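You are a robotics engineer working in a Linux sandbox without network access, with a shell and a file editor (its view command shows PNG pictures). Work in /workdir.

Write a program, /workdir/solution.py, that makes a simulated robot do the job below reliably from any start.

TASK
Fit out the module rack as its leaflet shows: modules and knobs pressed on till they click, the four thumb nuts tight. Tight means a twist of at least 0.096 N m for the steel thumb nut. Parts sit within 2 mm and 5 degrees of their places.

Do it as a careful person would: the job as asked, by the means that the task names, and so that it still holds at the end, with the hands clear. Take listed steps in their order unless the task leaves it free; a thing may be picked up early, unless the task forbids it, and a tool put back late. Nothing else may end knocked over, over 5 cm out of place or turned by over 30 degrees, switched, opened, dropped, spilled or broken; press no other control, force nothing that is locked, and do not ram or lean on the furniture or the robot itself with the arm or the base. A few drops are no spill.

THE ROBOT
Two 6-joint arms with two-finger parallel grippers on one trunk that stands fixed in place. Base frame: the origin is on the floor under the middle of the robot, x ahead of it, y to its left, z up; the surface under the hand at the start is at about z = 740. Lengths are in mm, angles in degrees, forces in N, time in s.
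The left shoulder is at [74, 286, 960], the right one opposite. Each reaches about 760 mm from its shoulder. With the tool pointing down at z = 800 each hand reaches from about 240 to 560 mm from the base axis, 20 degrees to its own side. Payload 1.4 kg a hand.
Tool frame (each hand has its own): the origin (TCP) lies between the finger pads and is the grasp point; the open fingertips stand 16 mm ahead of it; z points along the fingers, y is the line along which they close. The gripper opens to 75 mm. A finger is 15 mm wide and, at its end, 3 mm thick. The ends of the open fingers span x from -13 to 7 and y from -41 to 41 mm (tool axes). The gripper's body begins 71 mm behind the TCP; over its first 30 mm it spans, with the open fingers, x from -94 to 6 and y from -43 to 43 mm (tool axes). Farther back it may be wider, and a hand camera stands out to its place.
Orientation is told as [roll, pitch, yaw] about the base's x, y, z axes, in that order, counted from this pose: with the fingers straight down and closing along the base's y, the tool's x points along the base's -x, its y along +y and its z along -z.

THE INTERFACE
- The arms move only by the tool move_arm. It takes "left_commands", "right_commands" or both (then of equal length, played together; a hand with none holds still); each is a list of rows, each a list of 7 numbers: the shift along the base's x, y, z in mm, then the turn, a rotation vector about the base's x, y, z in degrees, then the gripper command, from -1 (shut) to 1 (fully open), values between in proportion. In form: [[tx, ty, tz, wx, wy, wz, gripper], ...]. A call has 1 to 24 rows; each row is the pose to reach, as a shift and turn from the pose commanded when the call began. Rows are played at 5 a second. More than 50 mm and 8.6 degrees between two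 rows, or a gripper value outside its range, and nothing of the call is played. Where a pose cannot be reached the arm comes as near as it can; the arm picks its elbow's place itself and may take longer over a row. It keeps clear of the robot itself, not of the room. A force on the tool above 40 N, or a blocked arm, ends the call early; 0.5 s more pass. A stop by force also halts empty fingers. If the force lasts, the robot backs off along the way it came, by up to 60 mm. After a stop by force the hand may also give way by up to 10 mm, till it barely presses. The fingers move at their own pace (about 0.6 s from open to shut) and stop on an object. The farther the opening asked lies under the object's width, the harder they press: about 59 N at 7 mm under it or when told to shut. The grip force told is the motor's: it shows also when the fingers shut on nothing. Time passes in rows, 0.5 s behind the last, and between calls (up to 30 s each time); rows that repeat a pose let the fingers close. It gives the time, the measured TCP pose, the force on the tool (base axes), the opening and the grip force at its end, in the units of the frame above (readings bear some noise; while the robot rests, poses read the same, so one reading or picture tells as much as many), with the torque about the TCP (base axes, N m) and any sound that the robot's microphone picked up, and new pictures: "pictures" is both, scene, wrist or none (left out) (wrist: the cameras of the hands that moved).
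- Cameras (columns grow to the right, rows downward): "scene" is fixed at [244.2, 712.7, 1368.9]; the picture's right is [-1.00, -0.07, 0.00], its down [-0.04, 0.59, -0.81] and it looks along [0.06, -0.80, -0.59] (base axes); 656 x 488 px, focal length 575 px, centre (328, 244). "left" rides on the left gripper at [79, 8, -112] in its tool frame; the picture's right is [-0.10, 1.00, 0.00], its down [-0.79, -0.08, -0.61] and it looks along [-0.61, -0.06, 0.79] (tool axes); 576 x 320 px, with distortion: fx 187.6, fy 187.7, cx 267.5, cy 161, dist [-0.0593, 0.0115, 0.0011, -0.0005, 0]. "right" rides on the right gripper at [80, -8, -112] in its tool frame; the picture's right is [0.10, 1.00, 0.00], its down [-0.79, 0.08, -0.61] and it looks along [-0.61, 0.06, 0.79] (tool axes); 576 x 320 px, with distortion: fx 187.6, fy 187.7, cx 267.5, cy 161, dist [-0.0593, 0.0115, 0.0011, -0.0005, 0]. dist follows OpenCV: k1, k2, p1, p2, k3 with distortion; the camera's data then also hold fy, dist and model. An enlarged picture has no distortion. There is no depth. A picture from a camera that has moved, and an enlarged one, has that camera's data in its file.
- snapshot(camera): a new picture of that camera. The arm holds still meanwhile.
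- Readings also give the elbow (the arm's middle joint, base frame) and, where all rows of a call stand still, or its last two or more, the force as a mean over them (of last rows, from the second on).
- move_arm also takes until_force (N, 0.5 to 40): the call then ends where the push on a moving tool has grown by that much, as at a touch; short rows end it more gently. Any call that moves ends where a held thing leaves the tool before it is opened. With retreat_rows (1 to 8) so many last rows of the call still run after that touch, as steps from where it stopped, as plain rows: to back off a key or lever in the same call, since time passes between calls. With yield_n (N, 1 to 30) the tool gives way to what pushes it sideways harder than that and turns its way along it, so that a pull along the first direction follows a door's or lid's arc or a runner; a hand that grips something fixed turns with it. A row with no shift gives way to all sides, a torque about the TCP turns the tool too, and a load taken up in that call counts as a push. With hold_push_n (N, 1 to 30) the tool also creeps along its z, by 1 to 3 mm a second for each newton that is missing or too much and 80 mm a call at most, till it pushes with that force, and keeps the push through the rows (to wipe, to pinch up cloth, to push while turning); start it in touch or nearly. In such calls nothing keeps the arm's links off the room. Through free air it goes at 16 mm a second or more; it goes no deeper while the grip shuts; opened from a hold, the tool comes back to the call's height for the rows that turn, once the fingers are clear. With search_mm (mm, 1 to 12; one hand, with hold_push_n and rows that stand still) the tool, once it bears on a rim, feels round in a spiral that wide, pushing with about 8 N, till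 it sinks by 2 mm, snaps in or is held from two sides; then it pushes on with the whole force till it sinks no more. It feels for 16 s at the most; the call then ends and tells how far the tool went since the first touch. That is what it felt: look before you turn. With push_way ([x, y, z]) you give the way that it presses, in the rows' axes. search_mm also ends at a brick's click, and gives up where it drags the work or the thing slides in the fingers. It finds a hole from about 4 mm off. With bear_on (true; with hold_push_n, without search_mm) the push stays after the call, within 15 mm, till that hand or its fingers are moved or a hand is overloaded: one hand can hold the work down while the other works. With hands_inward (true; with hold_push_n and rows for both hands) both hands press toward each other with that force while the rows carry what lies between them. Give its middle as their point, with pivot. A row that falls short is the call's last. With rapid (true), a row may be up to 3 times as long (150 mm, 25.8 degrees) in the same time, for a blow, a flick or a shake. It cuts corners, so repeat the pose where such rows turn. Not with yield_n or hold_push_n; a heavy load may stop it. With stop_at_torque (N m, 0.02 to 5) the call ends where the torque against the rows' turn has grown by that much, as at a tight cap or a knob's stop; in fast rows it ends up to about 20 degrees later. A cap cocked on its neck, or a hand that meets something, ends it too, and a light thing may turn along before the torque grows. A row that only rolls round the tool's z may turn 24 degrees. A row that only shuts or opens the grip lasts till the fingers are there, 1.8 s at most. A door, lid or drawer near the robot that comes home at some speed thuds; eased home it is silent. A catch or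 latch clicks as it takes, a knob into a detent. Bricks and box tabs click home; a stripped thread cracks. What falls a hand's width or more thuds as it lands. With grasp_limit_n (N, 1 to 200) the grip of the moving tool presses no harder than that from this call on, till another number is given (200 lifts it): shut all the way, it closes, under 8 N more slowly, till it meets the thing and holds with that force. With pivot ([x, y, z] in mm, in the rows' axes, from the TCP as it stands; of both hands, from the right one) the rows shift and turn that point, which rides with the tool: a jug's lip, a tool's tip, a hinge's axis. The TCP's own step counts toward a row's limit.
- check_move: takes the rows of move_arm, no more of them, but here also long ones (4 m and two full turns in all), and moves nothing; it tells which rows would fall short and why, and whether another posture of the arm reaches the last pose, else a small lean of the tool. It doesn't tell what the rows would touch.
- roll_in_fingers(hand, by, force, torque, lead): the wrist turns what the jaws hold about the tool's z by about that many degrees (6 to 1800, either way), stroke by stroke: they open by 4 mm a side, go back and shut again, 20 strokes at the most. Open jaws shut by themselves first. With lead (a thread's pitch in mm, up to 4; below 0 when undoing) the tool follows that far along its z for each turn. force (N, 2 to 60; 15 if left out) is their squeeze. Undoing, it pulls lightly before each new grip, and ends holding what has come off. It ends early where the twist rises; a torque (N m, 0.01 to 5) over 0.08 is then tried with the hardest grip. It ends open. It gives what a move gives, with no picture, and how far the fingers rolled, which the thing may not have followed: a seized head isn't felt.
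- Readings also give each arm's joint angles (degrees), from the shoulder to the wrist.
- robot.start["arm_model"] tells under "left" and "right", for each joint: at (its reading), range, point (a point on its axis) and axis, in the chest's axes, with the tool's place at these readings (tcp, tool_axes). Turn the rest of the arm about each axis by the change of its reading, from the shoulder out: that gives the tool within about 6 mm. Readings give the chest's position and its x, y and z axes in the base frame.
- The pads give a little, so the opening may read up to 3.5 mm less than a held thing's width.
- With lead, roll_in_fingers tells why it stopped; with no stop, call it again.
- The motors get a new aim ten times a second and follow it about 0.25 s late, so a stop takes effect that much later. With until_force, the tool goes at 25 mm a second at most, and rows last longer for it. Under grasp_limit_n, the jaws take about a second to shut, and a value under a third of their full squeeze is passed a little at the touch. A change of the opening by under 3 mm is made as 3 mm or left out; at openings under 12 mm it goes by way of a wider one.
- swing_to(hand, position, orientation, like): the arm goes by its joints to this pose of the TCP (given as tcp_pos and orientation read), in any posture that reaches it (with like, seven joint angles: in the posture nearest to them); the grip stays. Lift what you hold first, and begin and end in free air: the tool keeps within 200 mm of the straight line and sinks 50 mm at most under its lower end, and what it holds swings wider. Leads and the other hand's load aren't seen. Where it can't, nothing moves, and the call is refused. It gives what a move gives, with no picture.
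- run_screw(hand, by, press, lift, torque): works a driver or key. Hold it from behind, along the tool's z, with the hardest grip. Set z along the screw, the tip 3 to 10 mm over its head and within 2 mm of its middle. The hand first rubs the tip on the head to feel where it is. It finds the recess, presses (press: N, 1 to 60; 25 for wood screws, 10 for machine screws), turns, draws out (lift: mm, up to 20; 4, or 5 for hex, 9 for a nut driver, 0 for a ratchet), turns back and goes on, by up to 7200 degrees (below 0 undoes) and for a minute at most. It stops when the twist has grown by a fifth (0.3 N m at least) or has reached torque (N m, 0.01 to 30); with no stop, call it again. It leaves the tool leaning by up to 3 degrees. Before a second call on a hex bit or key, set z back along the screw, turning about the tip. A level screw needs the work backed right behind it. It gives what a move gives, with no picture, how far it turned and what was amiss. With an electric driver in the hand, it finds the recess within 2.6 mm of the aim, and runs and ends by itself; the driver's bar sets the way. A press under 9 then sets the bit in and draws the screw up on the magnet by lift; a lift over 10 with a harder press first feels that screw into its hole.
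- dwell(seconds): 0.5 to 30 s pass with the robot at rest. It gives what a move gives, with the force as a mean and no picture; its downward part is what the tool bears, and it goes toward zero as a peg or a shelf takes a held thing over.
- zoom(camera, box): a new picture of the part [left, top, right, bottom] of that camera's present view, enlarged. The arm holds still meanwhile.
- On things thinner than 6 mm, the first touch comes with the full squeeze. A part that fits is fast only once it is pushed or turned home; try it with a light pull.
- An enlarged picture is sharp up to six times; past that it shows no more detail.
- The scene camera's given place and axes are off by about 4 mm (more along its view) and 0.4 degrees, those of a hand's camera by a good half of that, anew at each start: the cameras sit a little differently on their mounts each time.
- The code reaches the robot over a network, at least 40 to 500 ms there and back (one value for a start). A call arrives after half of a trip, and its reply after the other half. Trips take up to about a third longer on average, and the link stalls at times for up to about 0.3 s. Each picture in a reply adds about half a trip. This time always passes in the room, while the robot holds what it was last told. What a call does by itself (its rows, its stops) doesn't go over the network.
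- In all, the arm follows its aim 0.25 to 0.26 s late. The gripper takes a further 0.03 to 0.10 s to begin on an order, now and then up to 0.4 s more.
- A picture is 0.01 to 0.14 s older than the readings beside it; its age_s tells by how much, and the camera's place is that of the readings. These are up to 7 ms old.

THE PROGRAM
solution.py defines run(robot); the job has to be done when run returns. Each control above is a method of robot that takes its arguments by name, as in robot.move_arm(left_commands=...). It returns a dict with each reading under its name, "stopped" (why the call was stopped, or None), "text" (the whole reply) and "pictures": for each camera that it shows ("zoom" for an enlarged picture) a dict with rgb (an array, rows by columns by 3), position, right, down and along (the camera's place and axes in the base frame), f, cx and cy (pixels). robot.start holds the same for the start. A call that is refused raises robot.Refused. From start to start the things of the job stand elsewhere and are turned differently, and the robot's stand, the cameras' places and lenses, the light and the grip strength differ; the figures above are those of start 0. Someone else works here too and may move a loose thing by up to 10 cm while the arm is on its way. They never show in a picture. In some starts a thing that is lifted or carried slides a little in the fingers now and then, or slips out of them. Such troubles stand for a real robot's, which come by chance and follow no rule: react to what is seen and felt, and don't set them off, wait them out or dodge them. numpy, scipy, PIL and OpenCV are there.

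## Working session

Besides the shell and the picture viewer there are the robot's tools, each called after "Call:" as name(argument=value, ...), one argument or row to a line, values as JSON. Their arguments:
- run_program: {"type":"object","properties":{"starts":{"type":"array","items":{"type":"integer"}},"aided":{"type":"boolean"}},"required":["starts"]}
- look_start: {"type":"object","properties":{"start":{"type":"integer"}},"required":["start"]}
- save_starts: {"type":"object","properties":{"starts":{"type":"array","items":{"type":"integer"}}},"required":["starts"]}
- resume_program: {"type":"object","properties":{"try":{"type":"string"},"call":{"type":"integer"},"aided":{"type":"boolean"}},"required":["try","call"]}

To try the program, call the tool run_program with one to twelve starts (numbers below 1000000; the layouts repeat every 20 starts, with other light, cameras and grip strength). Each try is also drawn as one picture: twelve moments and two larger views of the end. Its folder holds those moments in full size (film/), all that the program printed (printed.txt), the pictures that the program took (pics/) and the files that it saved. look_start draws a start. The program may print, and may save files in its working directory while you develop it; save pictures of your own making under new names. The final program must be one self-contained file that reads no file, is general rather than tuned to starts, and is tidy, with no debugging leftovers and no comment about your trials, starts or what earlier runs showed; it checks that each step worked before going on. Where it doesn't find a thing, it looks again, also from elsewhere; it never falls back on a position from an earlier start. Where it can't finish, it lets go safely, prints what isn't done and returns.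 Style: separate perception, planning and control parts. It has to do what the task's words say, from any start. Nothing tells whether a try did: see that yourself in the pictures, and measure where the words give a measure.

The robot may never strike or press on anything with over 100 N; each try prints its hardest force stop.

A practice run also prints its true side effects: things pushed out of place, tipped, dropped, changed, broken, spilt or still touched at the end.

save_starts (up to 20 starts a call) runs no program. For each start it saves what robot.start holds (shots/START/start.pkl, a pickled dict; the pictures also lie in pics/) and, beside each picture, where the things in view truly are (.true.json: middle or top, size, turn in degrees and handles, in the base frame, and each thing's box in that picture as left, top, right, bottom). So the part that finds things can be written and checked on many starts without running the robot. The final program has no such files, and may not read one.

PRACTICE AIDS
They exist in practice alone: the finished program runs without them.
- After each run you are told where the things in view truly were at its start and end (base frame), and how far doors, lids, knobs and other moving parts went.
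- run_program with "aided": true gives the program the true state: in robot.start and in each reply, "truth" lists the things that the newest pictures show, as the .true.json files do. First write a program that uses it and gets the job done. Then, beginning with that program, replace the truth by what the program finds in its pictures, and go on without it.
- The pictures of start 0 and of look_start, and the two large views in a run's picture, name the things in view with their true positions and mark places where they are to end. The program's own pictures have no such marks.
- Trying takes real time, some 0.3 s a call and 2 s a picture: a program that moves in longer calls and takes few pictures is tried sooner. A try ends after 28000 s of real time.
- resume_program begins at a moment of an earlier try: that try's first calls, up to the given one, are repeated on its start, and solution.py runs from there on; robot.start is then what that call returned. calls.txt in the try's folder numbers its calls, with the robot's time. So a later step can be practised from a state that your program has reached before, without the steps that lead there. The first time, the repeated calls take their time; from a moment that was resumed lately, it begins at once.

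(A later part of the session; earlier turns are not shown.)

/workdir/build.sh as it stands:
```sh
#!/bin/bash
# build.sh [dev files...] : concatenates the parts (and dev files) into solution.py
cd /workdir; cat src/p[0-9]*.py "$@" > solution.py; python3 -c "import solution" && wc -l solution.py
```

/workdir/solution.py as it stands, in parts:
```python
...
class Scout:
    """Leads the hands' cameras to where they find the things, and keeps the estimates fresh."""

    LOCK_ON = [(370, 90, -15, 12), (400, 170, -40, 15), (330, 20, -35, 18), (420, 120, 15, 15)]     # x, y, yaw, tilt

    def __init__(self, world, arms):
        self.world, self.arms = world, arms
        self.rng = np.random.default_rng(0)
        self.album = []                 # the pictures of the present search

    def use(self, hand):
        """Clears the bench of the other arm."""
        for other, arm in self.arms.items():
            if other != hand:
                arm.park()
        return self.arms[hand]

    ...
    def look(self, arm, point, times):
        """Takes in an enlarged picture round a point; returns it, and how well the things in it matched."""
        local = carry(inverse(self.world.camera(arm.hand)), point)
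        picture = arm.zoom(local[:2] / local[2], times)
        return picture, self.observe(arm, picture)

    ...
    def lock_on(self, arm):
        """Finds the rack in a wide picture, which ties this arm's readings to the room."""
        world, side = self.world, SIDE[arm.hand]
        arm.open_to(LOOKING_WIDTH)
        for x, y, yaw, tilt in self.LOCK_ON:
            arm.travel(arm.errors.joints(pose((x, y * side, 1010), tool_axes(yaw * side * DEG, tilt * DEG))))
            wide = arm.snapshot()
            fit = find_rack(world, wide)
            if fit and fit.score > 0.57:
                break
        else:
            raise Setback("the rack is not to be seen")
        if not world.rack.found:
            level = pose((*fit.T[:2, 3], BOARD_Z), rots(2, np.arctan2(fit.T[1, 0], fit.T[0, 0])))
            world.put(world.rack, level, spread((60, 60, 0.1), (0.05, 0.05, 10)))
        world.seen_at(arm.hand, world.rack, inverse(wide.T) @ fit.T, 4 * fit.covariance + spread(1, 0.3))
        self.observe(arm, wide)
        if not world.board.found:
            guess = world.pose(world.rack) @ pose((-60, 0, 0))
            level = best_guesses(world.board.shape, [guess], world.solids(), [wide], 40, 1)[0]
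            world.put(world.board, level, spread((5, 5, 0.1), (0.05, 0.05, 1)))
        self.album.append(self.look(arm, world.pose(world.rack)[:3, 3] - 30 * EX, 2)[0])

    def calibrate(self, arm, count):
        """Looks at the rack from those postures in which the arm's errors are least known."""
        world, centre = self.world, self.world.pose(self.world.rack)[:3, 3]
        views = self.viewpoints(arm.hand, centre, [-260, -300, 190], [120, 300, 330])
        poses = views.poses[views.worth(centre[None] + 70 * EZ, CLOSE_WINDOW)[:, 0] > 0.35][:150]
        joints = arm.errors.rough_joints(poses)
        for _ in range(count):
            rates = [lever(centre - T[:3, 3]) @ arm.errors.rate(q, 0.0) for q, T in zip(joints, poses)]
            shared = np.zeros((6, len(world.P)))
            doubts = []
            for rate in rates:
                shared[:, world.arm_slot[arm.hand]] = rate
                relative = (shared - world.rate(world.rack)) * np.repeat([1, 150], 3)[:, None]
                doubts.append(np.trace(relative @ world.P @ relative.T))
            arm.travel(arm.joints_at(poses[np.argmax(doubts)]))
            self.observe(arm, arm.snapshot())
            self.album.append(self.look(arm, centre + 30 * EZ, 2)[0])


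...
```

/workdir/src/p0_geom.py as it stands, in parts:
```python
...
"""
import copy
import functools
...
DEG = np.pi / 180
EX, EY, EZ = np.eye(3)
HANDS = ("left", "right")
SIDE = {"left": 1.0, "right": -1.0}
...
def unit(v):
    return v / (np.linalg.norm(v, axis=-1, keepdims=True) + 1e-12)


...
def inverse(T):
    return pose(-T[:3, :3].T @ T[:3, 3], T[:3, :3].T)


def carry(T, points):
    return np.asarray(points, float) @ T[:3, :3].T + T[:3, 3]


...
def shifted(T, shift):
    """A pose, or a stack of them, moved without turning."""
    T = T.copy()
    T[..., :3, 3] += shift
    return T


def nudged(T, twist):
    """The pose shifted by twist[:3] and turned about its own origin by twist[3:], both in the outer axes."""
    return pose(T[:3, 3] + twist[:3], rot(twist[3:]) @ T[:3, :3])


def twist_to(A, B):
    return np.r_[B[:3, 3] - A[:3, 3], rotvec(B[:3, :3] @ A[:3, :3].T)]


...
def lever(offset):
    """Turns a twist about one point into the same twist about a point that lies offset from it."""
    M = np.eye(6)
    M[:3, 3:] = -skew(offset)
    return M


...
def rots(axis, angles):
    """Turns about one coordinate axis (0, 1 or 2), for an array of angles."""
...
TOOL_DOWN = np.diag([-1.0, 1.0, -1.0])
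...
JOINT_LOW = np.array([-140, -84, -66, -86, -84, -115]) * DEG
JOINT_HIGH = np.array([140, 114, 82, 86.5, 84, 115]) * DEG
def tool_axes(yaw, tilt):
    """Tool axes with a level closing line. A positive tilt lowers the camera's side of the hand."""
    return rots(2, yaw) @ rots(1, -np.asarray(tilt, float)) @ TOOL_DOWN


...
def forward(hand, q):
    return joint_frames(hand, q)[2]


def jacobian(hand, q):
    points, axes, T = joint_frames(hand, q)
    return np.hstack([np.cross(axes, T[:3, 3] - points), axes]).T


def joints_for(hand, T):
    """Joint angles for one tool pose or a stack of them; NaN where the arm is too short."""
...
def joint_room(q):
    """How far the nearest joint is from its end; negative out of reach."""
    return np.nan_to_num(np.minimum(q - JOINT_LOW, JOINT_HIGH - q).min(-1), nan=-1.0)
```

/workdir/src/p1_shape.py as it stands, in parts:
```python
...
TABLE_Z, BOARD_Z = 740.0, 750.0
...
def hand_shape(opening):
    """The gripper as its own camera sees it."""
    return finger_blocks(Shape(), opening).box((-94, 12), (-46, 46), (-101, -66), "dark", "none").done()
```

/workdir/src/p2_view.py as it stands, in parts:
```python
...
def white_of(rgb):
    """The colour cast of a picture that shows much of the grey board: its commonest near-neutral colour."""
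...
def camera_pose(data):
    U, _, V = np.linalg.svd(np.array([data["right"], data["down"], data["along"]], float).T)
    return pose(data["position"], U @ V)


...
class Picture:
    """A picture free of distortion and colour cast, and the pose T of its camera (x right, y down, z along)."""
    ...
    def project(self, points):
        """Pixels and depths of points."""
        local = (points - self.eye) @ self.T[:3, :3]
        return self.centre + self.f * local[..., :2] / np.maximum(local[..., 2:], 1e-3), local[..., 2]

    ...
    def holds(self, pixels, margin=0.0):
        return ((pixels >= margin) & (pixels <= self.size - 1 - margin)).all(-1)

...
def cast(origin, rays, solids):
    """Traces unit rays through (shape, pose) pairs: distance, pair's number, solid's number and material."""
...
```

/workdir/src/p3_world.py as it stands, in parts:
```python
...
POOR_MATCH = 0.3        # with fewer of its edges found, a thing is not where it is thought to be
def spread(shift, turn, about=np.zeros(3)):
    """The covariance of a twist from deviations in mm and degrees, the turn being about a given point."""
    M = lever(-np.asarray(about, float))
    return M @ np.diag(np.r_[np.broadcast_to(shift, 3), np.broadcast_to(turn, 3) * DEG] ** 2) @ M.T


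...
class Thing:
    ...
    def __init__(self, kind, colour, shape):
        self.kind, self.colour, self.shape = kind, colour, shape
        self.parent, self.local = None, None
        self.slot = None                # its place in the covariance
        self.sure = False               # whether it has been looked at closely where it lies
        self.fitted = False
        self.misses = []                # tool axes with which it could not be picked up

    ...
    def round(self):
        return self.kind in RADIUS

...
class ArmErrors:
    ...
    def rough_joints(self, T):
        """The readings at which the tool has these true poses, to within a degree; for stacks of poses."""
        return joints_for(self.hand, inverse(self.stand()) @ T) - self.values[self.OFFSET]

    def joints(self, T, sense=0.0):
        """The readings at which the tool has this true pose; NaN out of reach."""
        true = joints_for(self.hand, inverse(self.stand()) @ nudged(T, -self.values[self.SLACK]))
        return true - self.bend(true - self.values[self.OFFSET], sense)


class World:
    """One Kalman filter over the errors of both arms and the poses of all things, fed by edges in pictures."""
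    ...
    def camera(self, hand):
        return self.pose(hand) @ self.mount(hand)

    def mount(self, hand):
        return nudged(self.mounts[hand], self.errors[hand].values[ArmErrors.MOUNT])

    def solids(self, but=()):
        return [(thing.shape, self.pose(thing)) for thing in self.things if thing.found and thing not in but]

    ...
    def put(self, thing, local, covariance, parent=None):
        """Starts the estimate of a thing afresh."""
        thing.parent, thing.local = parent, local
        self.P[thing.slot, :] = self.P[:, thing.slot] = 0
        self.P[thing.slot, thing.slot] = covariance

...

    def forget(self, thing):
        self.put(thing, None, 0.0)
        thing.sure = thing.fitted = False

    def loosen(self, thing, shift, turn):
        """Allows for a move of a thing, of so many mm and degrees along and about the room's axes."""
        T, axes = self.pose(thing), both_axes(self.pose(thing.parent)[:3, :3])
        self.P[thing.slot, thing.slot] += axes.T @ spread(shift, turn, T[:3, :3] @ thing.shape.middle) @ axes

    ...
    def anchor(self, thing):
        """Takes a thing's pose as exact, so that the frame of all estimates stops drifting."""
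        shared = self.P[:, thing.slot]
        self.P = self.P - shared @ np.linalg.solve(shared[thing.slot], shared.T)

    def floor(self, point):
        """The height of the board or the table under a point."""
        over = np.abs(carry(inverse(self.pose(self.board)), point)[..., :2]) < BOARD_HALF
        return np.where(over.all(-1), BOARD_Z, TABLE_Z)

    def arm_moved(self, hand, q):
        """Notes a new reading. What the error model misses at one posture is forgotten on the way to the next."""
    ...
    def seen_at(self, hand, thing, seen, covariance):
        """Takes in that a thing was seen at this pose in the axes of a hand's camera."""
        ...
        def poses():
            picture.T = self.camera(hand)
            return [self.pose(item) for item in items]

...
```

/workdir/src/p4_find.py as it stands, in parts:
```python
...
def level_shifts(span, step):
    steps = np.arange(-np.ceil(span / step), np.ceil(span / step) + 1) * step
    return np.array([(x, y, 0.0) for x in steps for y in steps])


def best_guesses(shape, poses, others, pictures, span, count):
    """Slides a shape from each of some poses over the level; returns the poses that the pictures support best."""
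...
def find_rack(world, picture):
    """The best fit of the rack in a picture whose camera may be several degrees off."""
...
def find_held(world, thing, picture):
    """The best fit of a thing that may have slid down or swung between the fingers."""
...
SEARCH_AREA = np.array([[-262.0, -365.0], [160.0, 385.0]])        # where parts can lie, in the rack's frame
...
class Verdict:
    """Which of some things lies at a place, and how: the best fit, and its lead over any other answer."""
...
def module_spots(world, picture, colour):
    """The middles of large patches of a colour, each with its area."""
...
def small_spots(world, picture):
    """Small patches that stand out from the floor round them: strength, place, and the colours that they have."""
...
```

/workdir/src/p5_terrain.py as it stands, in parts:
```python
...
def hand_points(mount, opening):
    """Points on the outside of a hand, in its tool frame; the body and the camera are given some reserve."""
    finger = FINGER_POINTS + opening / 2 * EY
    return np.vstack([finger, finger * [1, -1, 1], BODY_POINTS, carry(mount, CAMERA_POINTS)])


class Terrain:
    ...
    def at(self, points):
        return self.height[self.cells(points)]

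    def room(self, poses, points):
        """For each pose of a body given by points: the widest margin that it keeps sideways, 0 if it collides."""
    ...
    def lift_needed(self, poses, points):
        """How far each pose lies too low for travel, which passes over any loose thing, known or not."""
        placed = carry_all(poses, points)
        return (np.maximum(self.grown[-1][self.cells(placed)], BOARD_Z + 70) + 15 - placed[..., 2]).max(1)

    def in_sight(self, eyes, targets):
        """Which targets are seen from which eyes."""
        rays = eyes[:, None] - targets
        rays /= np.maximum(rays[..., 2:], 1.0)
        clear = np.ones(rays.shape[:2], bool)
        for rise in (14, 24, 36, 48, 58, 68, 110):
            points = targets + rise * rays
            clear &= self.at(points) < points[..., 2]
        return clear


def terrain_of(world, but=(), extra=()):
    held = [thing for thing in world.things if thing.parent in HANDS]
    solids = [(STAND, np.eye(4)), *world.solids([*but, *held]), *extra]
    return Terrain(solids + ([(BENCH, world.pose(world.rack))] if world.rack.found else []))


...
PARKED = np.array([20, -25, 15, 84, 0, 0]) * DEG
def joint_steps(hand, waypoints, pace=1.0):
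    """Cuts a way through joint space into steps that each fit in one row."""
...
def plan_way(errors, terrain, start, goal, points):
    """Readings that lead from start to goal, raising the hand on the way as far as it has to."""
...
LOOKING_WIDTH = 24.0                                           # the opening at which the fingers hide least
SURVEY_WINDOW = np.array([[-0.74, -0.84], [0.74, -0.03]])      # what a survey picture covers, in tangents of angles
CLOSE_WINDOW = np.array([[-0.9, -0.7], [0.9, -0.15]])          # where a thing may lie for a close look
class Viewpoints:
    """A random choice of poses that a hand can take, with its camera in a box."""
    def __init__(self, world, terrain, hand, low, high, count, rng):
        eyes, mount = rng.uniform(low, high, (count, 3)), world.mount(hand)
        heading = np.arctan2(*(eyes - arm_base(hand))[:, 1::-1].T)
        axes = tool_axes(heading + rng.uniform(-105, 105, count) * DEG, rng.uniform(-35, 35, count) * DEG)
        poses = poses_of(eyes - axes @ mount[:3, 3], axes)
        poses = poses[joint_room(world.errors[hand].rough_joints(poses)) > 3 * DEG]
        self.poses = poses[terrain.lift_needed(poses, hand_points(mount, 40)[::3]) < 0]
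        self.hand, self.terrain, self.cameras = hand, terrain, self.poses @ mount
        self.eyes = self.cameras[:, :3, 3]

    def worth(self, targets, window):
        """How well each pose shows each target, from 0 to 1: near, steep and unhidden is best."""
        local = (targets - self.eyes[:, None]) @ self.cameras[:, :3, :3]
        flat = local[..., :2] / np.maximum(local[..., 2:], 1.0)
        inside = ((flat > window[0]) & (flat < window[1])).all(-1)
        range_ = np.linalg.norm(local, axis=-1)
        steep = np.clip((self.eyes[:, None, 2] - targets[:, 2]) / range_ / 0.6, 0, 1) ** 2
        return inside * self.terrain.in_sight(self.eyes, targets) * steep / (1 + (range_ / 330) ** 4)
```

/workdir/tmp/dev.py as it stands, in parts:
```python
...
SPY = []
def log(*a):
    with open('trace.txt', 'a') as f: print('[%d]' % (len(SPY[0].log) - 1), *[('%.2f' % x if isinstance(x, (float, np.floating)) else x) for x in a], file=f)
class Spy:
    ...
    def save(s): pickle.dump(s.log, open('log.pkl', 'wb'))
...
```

```bash
cd /workdir && export OPENBLAS_NUM_THREADS=1 && cat > src/p7_arm.py <<'E'


# ======================================================================================================
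# Control: arms and cameras
# ======================================================================================================

class Setback(Exception):
    """A step did not work out; it may be tried anew."""


def tool_reading(reply, hand):
    turn = Rotation.from_euler("xyz", reply[f"{hand}_orientation"], degrees=True).as_matrix()
    return pose(reply[f"{hand}_tcp_pos"], turn @ TOOL_DOWN)


class Arm:
    """Moves one hand to true poses, making up for the arm's errors and for the friction in its joints."""

    FRICTION = np.array([0.3, 0.7, 0.55, 0.45, 0.45, 0.4]) * DEG     # how far a joint trails its command
    STIFFNESS = np.array([80, 80, 80, 10, 10, 10]) * 1e3             # N mm for each radian that it is held back
    WIDEST, FULL_GRIP = 75.0, 200.0

    def __init__(self, robot, world, hand):
        self.robot, self.world, self.hand, self.errors = robot, world, hand, world.errors[hand]
        self.white = None
        self.grip = 1.0
        self.sounds = []
        self.read(robot.start)
        self.aim = self.q.copy()            # the joint angles last commanded
        self.aim_known = True
        self.slack = np.zeros(6)            # the middle of the range of commands over which each joint sticks

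    @property
    def q(self):
        return self.world.joints[self.hand]

    @property
    def pose(self):
        return self.world.pose(self.hand)

    def call(self, name, **arguments):
        try:
            return getattr(self.robot, name)(**arguments)
        except self.robot.Refused as refusal:
            raise Setback(f"{name} was refused: {refusal}") from refusal

    def read(self, reply):
        self.reply, self.opening = reply, reply[f"{self.hand}_opening"]
        self.sounds.append(str(reply.get("heard") or ""))
        self.note(tool_reading(reply, self.hand))

    def note(self, reading):
        q = joints_for(self.hand, reading)
        if np.isnan(q).any():
            told = np.array(self.reply[f"{self.hand}_joint angles"]) - [0, 0, 0, 90, 0, 90, 0]
            q = told[[0, 1, 3, 4, 5, 6]] * [-SIDE[self.hand], 1, 1, 1, SIDE[self.hand], -SIDE[self.hand]] * DEG
        self.world.arm_moved(self.hand, q)

    def clicked(self):
        """Whether something has clicked home since this was last asked."""
        sounds, self.sounds = " ".join(self.sounds), []
        return "snap" in sounds or "click" in sounds

    def send(self, aims, **options):
        """Plays joint commands as rows."""
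        pace = 3.0 if options.get("rapid") else 1.35
        aims = [q for a, b in zip([self.aim, *aims], aims) for q in joint_steps(self.hand, [a, b], pace) or [b]]
        for first in range(0, len(aims), 24):
            origin, batch = forward(self.hand, self.aim), aims[first:first + 24]
            twists = [twist_to(origin, forward(self.hand, q)) for q in batch]
            rows = [[float(v) for v in (*twist[:3], *twist[3:] / DEG, self.grip)] for twist in twists]
            self.read(self.call("move_arm", **{f"{self.hand}_commands": rows}, **options))
            trouble = self.reply["stopped"] or next((self.reply[key] for key in self.reply if "reach" in key), None)
            if trouble:
                self.aim, self.aim_known = self.q + self.slack, False
                raise Setback(f"the {self.hand} arm stopped: {trouble}")
            self.aim = batch[-1]

    def regain_aim(self):
        """After a stop the commanded pose is unknown; a swing to where the hand is makes it known again."""
        q = np.clip(self.q, JOINT_LOW, JOINT_HIGH)
        T = forward(self.hand, q)
        turn = Rotation.from_matrix(T[:3, :3] @ TOOL_DOWN.T).as_euler("xyz", degrees=True)
        with contextlib.suppress(Setback):
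            self.read(self.call("swing_to", hand=self.hand, position=T[:3, 3].tolist(), orientation=turn.tolist(),
                                like=self.reply[f"{self.hand}_joint angles"]))
            self.aim, self.aim_known, self.slack = q, True, np.zeros(6)

    def leads(self, path):
        """The commands that make the joints follow a path of readings in spite of their friction."""
        lead, aims = np.clip(self.aim - self.q - self.slack, -self.FRICTION, self.FRICTION), []
        for before, q in zip([self.q, *path], path):
            lead = np.clip(lead + 4 * (q - before), -self.FRICTION, self.FRICTION)
            aims.append(q + self.slack + lead)
        return aims

    def follow(self, path, wait=0, free=True, **options):
        """Goes along a path of readings, after some rows of rest. In free air it learns how the joints trail."""
        if len(path) == 0:
            return
        before, aims = self.q, self.leads(path)
        self.send([self.aim] * wait + aims + aims[-1:], **options)
        if free:
            moved = (np.abs(self.q - before) > 0.08 * DEG) & (np.abs(aims[-1] - path[-1] - self.slack) > 0.99 * self.FRICTION)
            slack, trail = self.slack + 0.5 * moved * (path[-1] - self.q), self.aim - self.q
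            self.slack = np.clip(np.clip(slack, trail - 1.4 * self.FRICTION, trail + 1.4 * self.FRICTION), -4 * DEG, 4 * DEG)

    def joints_at(self, T):
        q = self.errors.joints(T, self.world.sense[self.hand])
        if joint_room(q) < -2 * DEG:
            raise Setback(f"the {self.hand} arm does not reach that pose")
        return q

    def line(self, start, T, pace):
        """Readings along the straight line between two true poses, pace mm a row."""
        twist = twist_to(start, T)
        count = int(np.ceil(max(np.linalg.norm(twist[:3]) / pace, np.linalg.norm(twist[3:]) / (3 * DEG), 1)))
        return [self.joints_at(nudged(start, twist * k / count)) for k in range(1, count + 1)]

    def go(self, T, pace=10.0, free=True):
        self.follow(self.line(self.pose, T, pace), free=free)

    def dip(self, T, rise, depth):
        """Lifts the hand to rise above a pose and lets it down gently, at most to depth below it."""
        top = shifted(T, rise * EZ)
        up = self.line(self.pose, top, 8.0)
        self.follow(up + up[-1:] + self.line(top, shifted(T, -depth * EZ), 3.5), free=False)

    def press(self, T, point, force, rows=3):
        """Pushes down at a point with about so many N, while something keeps the tool near a pose."""
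        reach = lever(point - T[:3, 3]) @ jacobian(self.hand, self.joints_at(T))
        goal = self.joints_at(T) + self.slack - force * reach[2] / self.STIFFNESS
        self.send([*np.linspace(self.aim, goal, rows + 1)[1:], goal])

    def points(self):
        """Points on the hand and on what it holds."""
        held, width = self.world.held(self.hand), max(self.opening, (self.grip + 1) / 2 * self.WIDEST)
        return np.vstack([hand_points(self.world.mount(self.hand), width), *([carry(held.local, held.shape.skin)] if held else [])])

    def above(self, T):
        """The pose straight over another from which the hand can travel, or the highest that the arm reaches."""
        lift = terrain_of(self.world).lift_needed(T[None], self.points())[0]
        for height in np.linspace(max(lift, 0), 0, 12):
            if joint_room(self.errors.joints(shifted(T, height * EZ))) > 0:
                break
        return shifted(T, height * EZ)

    def rise(self):
        top = self.above(self.pose)
        if top[2, 3] > self.pose[2, 3] + 8:
            start = shifted(self.pose, min(20, top[2, 3] - self.pose[2, 3]) * EZ)
            self.follow(self.line(self.pose, start, 7.0) + self.line(start, top, 20.0))
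        if not self.aim_known:
            self.regain_aim()

    def travel(self, T):
        """Goes to a true pose over everything in the way."""
        self.travel_by_joints(self.joints_at(T))

    def travel_by_joints(self, goal):
        self.rise()
        self.follow(plan_way(self.errors, terrain_of(self.world), self.q, goal, self.points()))

    def park(self):
        goal = PARKED * [SIDE[self.hand], 1, 1, 1, 1, 1]
        if np.abs(goal - self.q).max() > 5 * DEG:
            self.travel_by_joints(goal)

    def open_to(self, width):
        """Sets the opening that the fingers take from the next row on."""
        self.grip = float(np.clip(2 * width / self.WIDEST - 1, -1, 1))

    def work_fingers(self, width, rows=4):
        self.open_to(width)
        self.send([self.aim] * rows, grasp_limit_n=self.FULL_GRIP)

    def snapshot(self):
        data = self.call("snapshot", camera=self.hand)["pictures"][self.hand]
        if self.white is None:
            self.white = white_of(data["rgb"])
        return self.take_in(data)

    def zoom(self, towards, times):
        """An enlarged picture round a direction, given as tangents of angles from the camera's axis."""
        lens = self.robot.start["pictures"][self.hand]
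        size = np.array(lens["rgb"].shape[1::-1])
        half = size / (2 * times)
        middle = np.clip([lens["cx"], lens["cy"]] + lens["f"] * towards * (1 - 0.05 * min(towards @ towards, 2)),
                         half, size - half)
        box = [int(v) for v in (*middle - half, *middle + half)]
        return self.take_in(self.call("zoom", camera=self.hand, box=box)["pictures"]["zoom"])

    def take_in(self, data):
        self.note(camera_pose(data) @ inverse(self.world.mounts[self.hand]))
        picture = Picture(data, self.white)
        picture.T, picture.hand = self.world.camera(self.hand), (hand_shape(self.opening), self.pose)
        return picture
E
python3 - <<'E'
p='src/p0_geom.py'; s=open(p).read(); s=s.replace("import copy","import contextlib\nimport copy"); open(p,'w').write(s)
p='src/p3_world.py'; s=open(p).read()
s=s.replace('''        self.fitted = False
        self.misses''','''        self.score = 0.0                # how well it matched when it was found
        self.doubts = 0                 # in how many pictures on end it has not matched
        self.last_place = None
        self.fitted = False
        self.misses''')
s=s.replace('''    def forget(self, thing):
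        self.put(thing, None, 0.0)
        thing.sure = thing.fitted = False
''','''    def forget(self, thing):
        thing.last_place = self.middle(thing) if thing.found else thing.last_place
        self.put(thing, None, 0.0)
        thing.sure, thing.fitted, thing.score = False, False, 0.0
''')
s=s.replace("        thing.parent, thing.local = parent, local\n","        thing.parent, thing.local, thing.doubts = parent, local, 0\n")
open(p,'w').write(s)
p='src/p5_terrain.py'; s=open(p).read()
s=s.replace('''    def in_sight(self, eyes, targets):
        """Which targets are seen from which eyes."""
        rays = eyes[:, None] - targets
        rays /= np.maximum(rays[..., 2:], 1.0)
        clear = np.ones(rays.shape[:2], bool)
        for rise in (14, 24, 36, 48, 58, 68, 110):
            points = targets + rise * rays
            clear &= self.at(points) < points[..., 2]
        return clear
''','''    def sight(self, eyes, targets):
        """How well each target is seen from its eye, from 0 to 1: near, steep and unhidden is best."""
        rays = eyes - targets
        range_, slant = np.linalg.norm(rays, axis=1), rays / np.maximum(rays[:, 2:], 1.0)
        worth = np.clip(rays[:, 2] / range_ / 0.6, 0, 1) ** 2 / (1 + (range_ / 330) ** 4)
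        for rise in (14, 24, 36, 48, 58, 68, 110):
            points = targets + rise * slant
            worth *= self.at(points) < points[:, 2]
        return worth

    def shown(self, picture, targets):
        """How well a picture shows each target."""
        pixels, depth = picture.project(targets)
        beside_hand = cast(picture.eye, unit(targets - picture.eye), [picture.hand])[1] < 0
        return self.sight(picture.eye, targets) * (picture.holds(pixels, 10) & (depth > 0) & beside_hand)
''')
a=s.index('    def worth(self')
s=s[:a]+'''    def worth(self, targets, window):
        """How well each pose (rows) shows each target (columns) within a window of its picture."""
        local = (targets - self.eyes[:, None]) @ self.cameras[:, :3, :3]
        flat = local[..., :2] / np.maximum(local[..., 2:], 1.0)
        i, j = np.nonzero(((flat > window[0]) & (flat < window[1])).all(-1))
        worth = np.zeros(flat.shape[:2])
        worth[i, j] = self.terrain.sight(self.eyes[i], targets[j])
        return worth
'''
s=s.replace('''        poses = poses[joint_room(world.errors[hand].rough_joints(poses)) > 3 * DEG]
        self.poses = poses[terrain.lift_needed(poses, hand_points(mount, 40)[::3]) < 0]
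''','''        poses = poses[joint_room(world.errors[hand].rough_joints(poses)) > 3 * DEG]
        self.poses = poses[terrain.lift_needed(poses, hand_points(mount, 40)[::7]) < -5]
        self.joints = world.errors[hand].rough_joints(self.poses)
        self.nearness = np.exp(-np.abs(self.joints - world.joints[hand]).max(1) / 8)
''')
open(p,'w').write(s)
E
cat > src/p8_scout.py <<'E'


# ======================================================================================================
# Control: looking for things
# ======================================================================================================

class Scout:
    """Leads the hands' cameras to where they find the things, and keeps the estimates fresh."""

    LOCK_ON = [(370, 90, -15, 12), (400, 170, -40, 15), (330, 20, -35, 18), (420, 120, 15, 15)]     # x, y, yaw, tilt
    LIKELY, CERTAIN, IN_PLACE = 0.42, 0.55, 0.38        # shares of a thing's edges that have to be found

    def __init__(self, world, arms):
        self.world, self.arms, self.hand = world, arms, HANDS[0]
        self.rng = np.random.default_rng(0)
        self.album = []                 # survey pictures, taken since anything was last moved
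        self.refuted = []               # places that looked like a part from afar, but not from close by

    def use(self, hand):
        """Clears the bench of the other arm."""
        for other, arm in self.arms.items():
            if other != hand:
                arm.park()
        self.hand = hand
        return self.arms[hand]

    def observe(self, arm, picture):
        scores = self.world.observe(picture, arm.hand, arm.opening)
        for thing, score in scores.items():
            if picture.f > 1.2 * np.linalg.norm(self.world.middle(thing) - picture.eye):
                thing.doubts = thing.doubts + 1 if score < 0.8 * POOR_MATCH else 0
        return scores

    def look(self, arm, point, times):
        """Takes in an enlarged picture round a point; returns it, and how well the things in it matched."""
        local = carry(inverse(self.world.camera(arm.hand)), point)
        picture = arm.zoom(local[:2] / local[2], times)
        return picture, self.observe(arm, picture)

    def look_at(self, arm, thing, times):
        return self.look(arm, self.world.middle(thing), times)[1].get(thing, 0.0)

    def viewpoints(self, hand, centre, low, high, count=2500):
        return Viewpoints(self.world, terrain_of(self.world), hand, centre + low, centre + high, count, self.rng)

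    def best_viewpoint(self, centre, low, high, rate):
        """Of the poses with a camera in a box, the one that is rated best: its rating, hand and pose."""
        options = [(0.0, None, None)]
        for hand in HANDS:
            views = self.viewpoints(hand, centre, low, high)
            if len(views.poses):
                rating = rate(views) * views.nearness * (1.0 if hand == self.hand else 0.65)
                options.append((rating.max(), hand, views.poses[rating.argmax()]))
        return max(options, key=lambda option: option[0])

    def go_to_look(self, hand, T):
        arm = self.use(hand)
        arm.rise()
        arm.open_to(LOOKING_WIDTH)
        arm.travel(T)
        return arm

    # ---- Tying the arms to the room

    def prepare(self):
        for hand in HANDS:
            self.lock_on(hand)
            self.calibrate(hand, 3)
        self.world.anchor(self.world.board)

    def lock_on(self, hand):
        """Finds the rack in a wide picture, which ties this arm's readings to the room."""
        world, side = self.world, SIDE[hand]
        for x, y, yaw, tilt in self.LOCK_ON:
            arm = self.go_to_look(hand, pose((x, y * side, 1010), tool_axes(yaw * side * DEG, tilt * DEG)))
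            wide = arm.snapshot()
            fit = find_rack(world, wide)
            if fit and fit.score > 0.57:
                break
        else:
            raise Setback("the rack is not to be seen")
        if not world.rack.found:
            level = pose((*fit.T[:2, 3], BOARD_Z), rots(2, np.arctan2(fit.T[1, 0], fit.T[0, 0])))
            world.put(world.rack, level, spread((60, 60, 0.1), (0.05, 0.05, 10)))
        world.seen_at(hand, world.rack, inverse(wide.T) @ fit.T, 4 * fit.covariance + spread(1, 0.3))
        self.observe(arm, wide)
        if not world.board.found:
            guess = world.pose(world.rack) @ pose((-60, 0, 0))
            level = best_guesses(world.board.shape, [guess], world.solids(), [wide], 40, 1)[0]
            world.put(world.board, level, spread((5, 5, 0.1), (0.05, 0.05, 1)))
        self.look(arm, world.pose(world.rack)[:3, 3] - 30 * EX, 2)

    def calibrate(self, hand, count):
        """Looks at the rack from those postures in which the arm's errors are least known."""
        world, centre = self.world, self.world.pose(self.world.rack)[:3, 3]
        views = self.viewpoints(hand, centre, [-260, -300, 190], [120, 300, 330])
        usable = np.flatnonzero(views.worth(centre[None] + 70 * EZ, CLOSE_WINDOW)[:, 0] > 0.35)[:100]
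        rates = np.zeros((len(usable), 6, len(world.P)))
        for rate, q, T in zip(rates, views.joints[usable], views.poses[usable]):
            rate[:, world.arm_slot[hand]] = lever(centre - T[:3, 3]) @ world.errors[hand].rate(q, 0.0)
        rates = (rates - world.rate(world.rack)) * np.repeat([1, 150], 3)[:, None]
        for _ in range(count):
            arm = self.go_to_look(hand, views.poses[usable[((rates @ world.P) * rates).sum((1, 2)).argmax()]])
            self.observe(arm, arm.snapshot())
            self.look(arm, centre + 30 * EZ, 2)

    # ---- Searching

    def search(self, wanted, count, views):
        """Surveys the bench, least seen places first, till so many of the wanted things are found."""
        world, unread, tried = self.world, list(self.album), []
        for taken in itertools.count():
            for thing in world.parts:
                if thing.loose and thing.doubts > 2:
                    world.forget(thing)
            for picture in unread:
                self.spot_modules(picture)
            done = taken == views
            while unread and (done or all(module.found for module in world.modules.values())):
                self.spot_small_parts(unread.pop(), tried)
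            if done or sum(thing.found for thing in wanted) >= count:
                return
            self.album.append(self.survey([thing for thing in wanted if not thing.found]))
            unread.append(self.album[-1])

    def survey(self, missing):
        """Takes the picture that best shows the places where the missing things may still be."""
        world, terrain, rack = self.world, terrain_of(self.world), self.world.pose(self.world.rack)
        x, y = (np.arange(low + 12, high - 5, 20) for low, high in SEARCH_AREA.T)
        places = carry(rack, [(a, b, 0) for a in x for b in y])
        places[:, 2] = world.floor(places) + 8
        places = places[terrain.at(places) < places[:, 2] + 12]
        odds = np.ones(len(places))
        for thing in missing:
            if thing.last_place is not None:
                odds += 30 * np.exp(-(np.linalg.norm((places - thing.last_place)[:, :2], axis=1) / 110) ** 4)
        for picture in self.album:
            odds *= 1 - 0.97 * np.minimum(1.3 * terrain.shown(picture, places), 1)
        _, hand, T = self.best_viewpoint(rack[:3, 3], [-280, -380, 190], [160, 380, 330],
                                         lambda views: views.worth(places, SURVEY_WINDOW) @ odds)
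        if hand is None:
            raise Setback("no hand gets to a place from which to search")
        arm = self.go_to_look(hand, T)
        picture = arm.zoom(SURVEY_WINDOW.mean(0), 2)
        self.observe(arm, picture)
        return picture

    def spot_modules(self, picture):
        for colour, module in self.world.modules.items():
            spots = [] if module.found else module_spots(self.world, picture, colour)
            for _, place in sorted(spots, key=lambda spot: -spot[0])[:1]:
                self.accept(Verdict(self.world, [module], place, self.album, 35), self.LIKELY)

    def spot_small_parts(self, picture, tried):
        world = self.world
        spots = sorted(small_spots(world, picture), key=lambda spot: -spot[0] - 0.2 * bool(spot[2]))
        for _, place, colours in spots[:20]:
            things = [knob for knob in world.knobs if knob.colour in colours]
            things = things or [min(world.nuts, key=lambda nut: nut.score + nut.sure)]
            things = [thing for thing in things if not thing.sure]
            if things and not any(np.linalg.norm(place - spot) < 9 for spot in self.refuted) \
                    and sum(np.linalg.norm(place - spot) < 9 for spot in tried) < 2:
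                tried.append(place)
                verdict = Verdict(world, things, place, self.album, 6)
                self.accept(verdict, max(self.LIKELY, verdict.thing.score if verdict.score else 0))

    def accept(self, verdict, least):
        """Takes a thing to lie as the verdict says, if it matches well enough and nothing else lies there."""
        world = self.world
        if verdict.score <= least:
            return False
        thing, middle = verdict.thing, carry(verdict.fit.T, verdict.thing.shape.middle)
        if any(other.loose and other is not thing and np.linalg.norm(world.middle(other) - middle) < 12 for other in world.parts):
            return False
        world.put(thing, verdict.fit.T, verdict.fit.covariance + spread((1.2, 1.2, 0), (0, 0, 0.5)))
        thing.score = verdict.score
        return True

    def examine(self, thing):
        """Looks closely at where a thing is thought to lie, from more sides till it is clear what lies there and how."""
        world, place, pictures = self.world, self.world.middle(thing), []
        rivals = [other for other in world.knobs if other.colour == thing.colour and not other.sure and thing.round]
        world.forget(thing)

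        def rate(views):
            rays = unit(views.eyes - place)
            rating = views.worth(place + level_shifts(6, 6), CLOSE_WINDOW).mean(1) ** 2 * (1 - 0.9 * np.maximum(rays[:, 2] - 0.7, 0))
            for picture in pictures:
                rating *= np.minimum(np.linalg.norm(rays - unit(picture.eye - place), axis=1), 1.0)
            return rating / np.linalg.norm(views.eyes - place, axis=1)

        for count in range(1, 5):
            _, hand, T = self.best_viewpoint(place, [-230, -230, 150], [200, 230, 270], rate)
            if hand is None:
                break
            pictures.append(self.look(self.go_to_look(hand, T), place, 4 if thing.round else 2)[0])
            verdict = Verdict(world, rivals or [thing], place, pictures, 10 if thing.round else 25)
            clear = verdict.lead * np.sqrt(count) > 0.1
            if (clear or count == 4) and self.accept(verdict, self.CERTAIN - 0.03 * (count - 1)):
                verdict.thing.sure = True
                return
            if verdict.score < 0.22 + 0.07 * count:
                break
        self.refuted.append(place)

    def locate(self, things):
        """One of these things, once it is known where and how it lies."""
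        world = self.world
        for _ in range(8):
            modules = [module for module in world.modules.values() if not module.found or module.doubts > 2]
            if modules:
                self.search(list(world.modules.values()), len(world.modules), 6)
            if not any(thing.found for thing in things):
                self.search(things, 1, 8)
            found = [thing for thing in things if thing.found]
            if not found:
                self.album, self.refuted = [], []
                raise Setback(f"the {things[0]} is not to be seen")
            thing = max(found, key=lambda thing: world.middle(thing)[1] + 1000 * thing.sure + 2000 * (not thing.loose))
            if thing.sure:
                return thing
            self.examine(thing)
        raise Setback(f"the {things[0]} cannot be told from other things")

    # ---- Keeping track

    def confirm(self, arm, thing, times):
        """Refines the place of a loose thing from over it, and makes sure that it still lies there."""
        self.world.loosen(thing, (0.7, 0.7, 0), (0, 0, 0.7))
        if self.look_at(arm, thing, times) < self.IN_PLACE:
            thing.sure = False
            raise Setback(f"the {thing} is not as it was last seen")

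    def track(self, arm, thing, point, times):
        """Refines the pose of a held thing, which may have slid, and of what is to be seen round a point."""
        world = self.world
        world.loosen(thing, (0.1, 0.1, 0.7), 0.4)
        picture, scores = self.look(arm, point, times)
        score = scores.get(thing, 0.0)
        if score < self.CERTAIN:
            fit = find_held(world, thing, picture)
            if fit and fit.score > max(score + 0.08, self.IN_PLACE):
                world.put(thing, inverse(arm.pose) @ fit.T, spread(0.3, 0.7), arm.hand)
                world.loosen(thing, (0.3, 0.3, 2), 1)
                score = self.observe(arm, picture).get(thing, 0.0)
        return score
E
cat > tmp/sv.py <<'E'

def run(robot):
    try:
        spy=Spy(robot); t0=time.process_time()
        world=World({h:inverse(tool_reading(robot.start,h))@camera_pose(robot.start['pictures'][h]) for h in HANDS})
        arms={h:Arm(spy,world,h) for h in HANDS}; scout=Scout(world,arms)
        scout.prepare(); log('prepared',arms['right'].reply['clock'],time.process_time()-t0)
        scout.search(world.parts,99,10); log('searched',max(a.reply['clock'] for a in arms.values()),time.process_time()-t0)
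        dump(world)
        for t in sorted([t for t in world.parts if t.found],key=lambda t:world.middle(t)[1]):
            if t.found and not t.sure: log('examine',t); scout.examine(t)
        log('examined',max(a.reply['clock'] for a in arms.values()),time.process_time()-t0)
        dump(world)
    except Exception: log(traceback.format_exc())
    finally: SPY[0].save()
E
cat >> tmp/dev.py <<'E'
def inrack(world, p): return carry(inverse(world.pose(world.rack)), p)
def dump(world):
    for t in world.parts:
        if t.found: log('PART', str(t).replace(' ', '_'), inrack(world, world.middle(t)), 'a%.0f' % (np.arccos(np.clip(world.pose(t)[2, 2], -1, 1)) / DEG), t.score, 'sure' * t.sure)
_verdict = Verdict.__init__
def verdict_logged(self, world, things, place, pictures, span):
    t0 = time.process_time(); _verdict(self, world, things, place, pictures, span)
    if self.score: log('  verdict', inrack(world, place).round(), span, 'n%d' % len(self.views), self.thing, 'a%.0f' % (np.arccos(np.clip(self.fit.T[2, 2], -1, 1)) / DEG), self.score, self.lead, 'cpu', time.process_time() - t0)
Verdict.__init__ = verdict_logged
E
./build.sh tmp/dev.py tmp/sv.py
```

```text
2048 solution.py
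```

```bash
cd /workdir && wc -l src/*.py tmp/dev.py tmp/sv.py && cat build.sh
```

```text
   182 src/p0_geom.py
   198 src/p1_shape.py
   210 src/p2_view.py
   287 src/p3_world.py
   222 src/p4_find.py
   172 src/p5_terrain.py
   270 src/p6_plan.py
   197 src/p7_arm.py
   246 src/p8_scout.py
    49 tmp/dev.py
    15 tmp/sv.py
  2048 total
#!/bin/bash
# build.sh [dev files...] : concatenates the parts (and dev files) into solution.py
cd /workdir; cat src/p[0-9]*.py "$@" > solution.py; python3 -c "import solution" && wc -l solution.py
```

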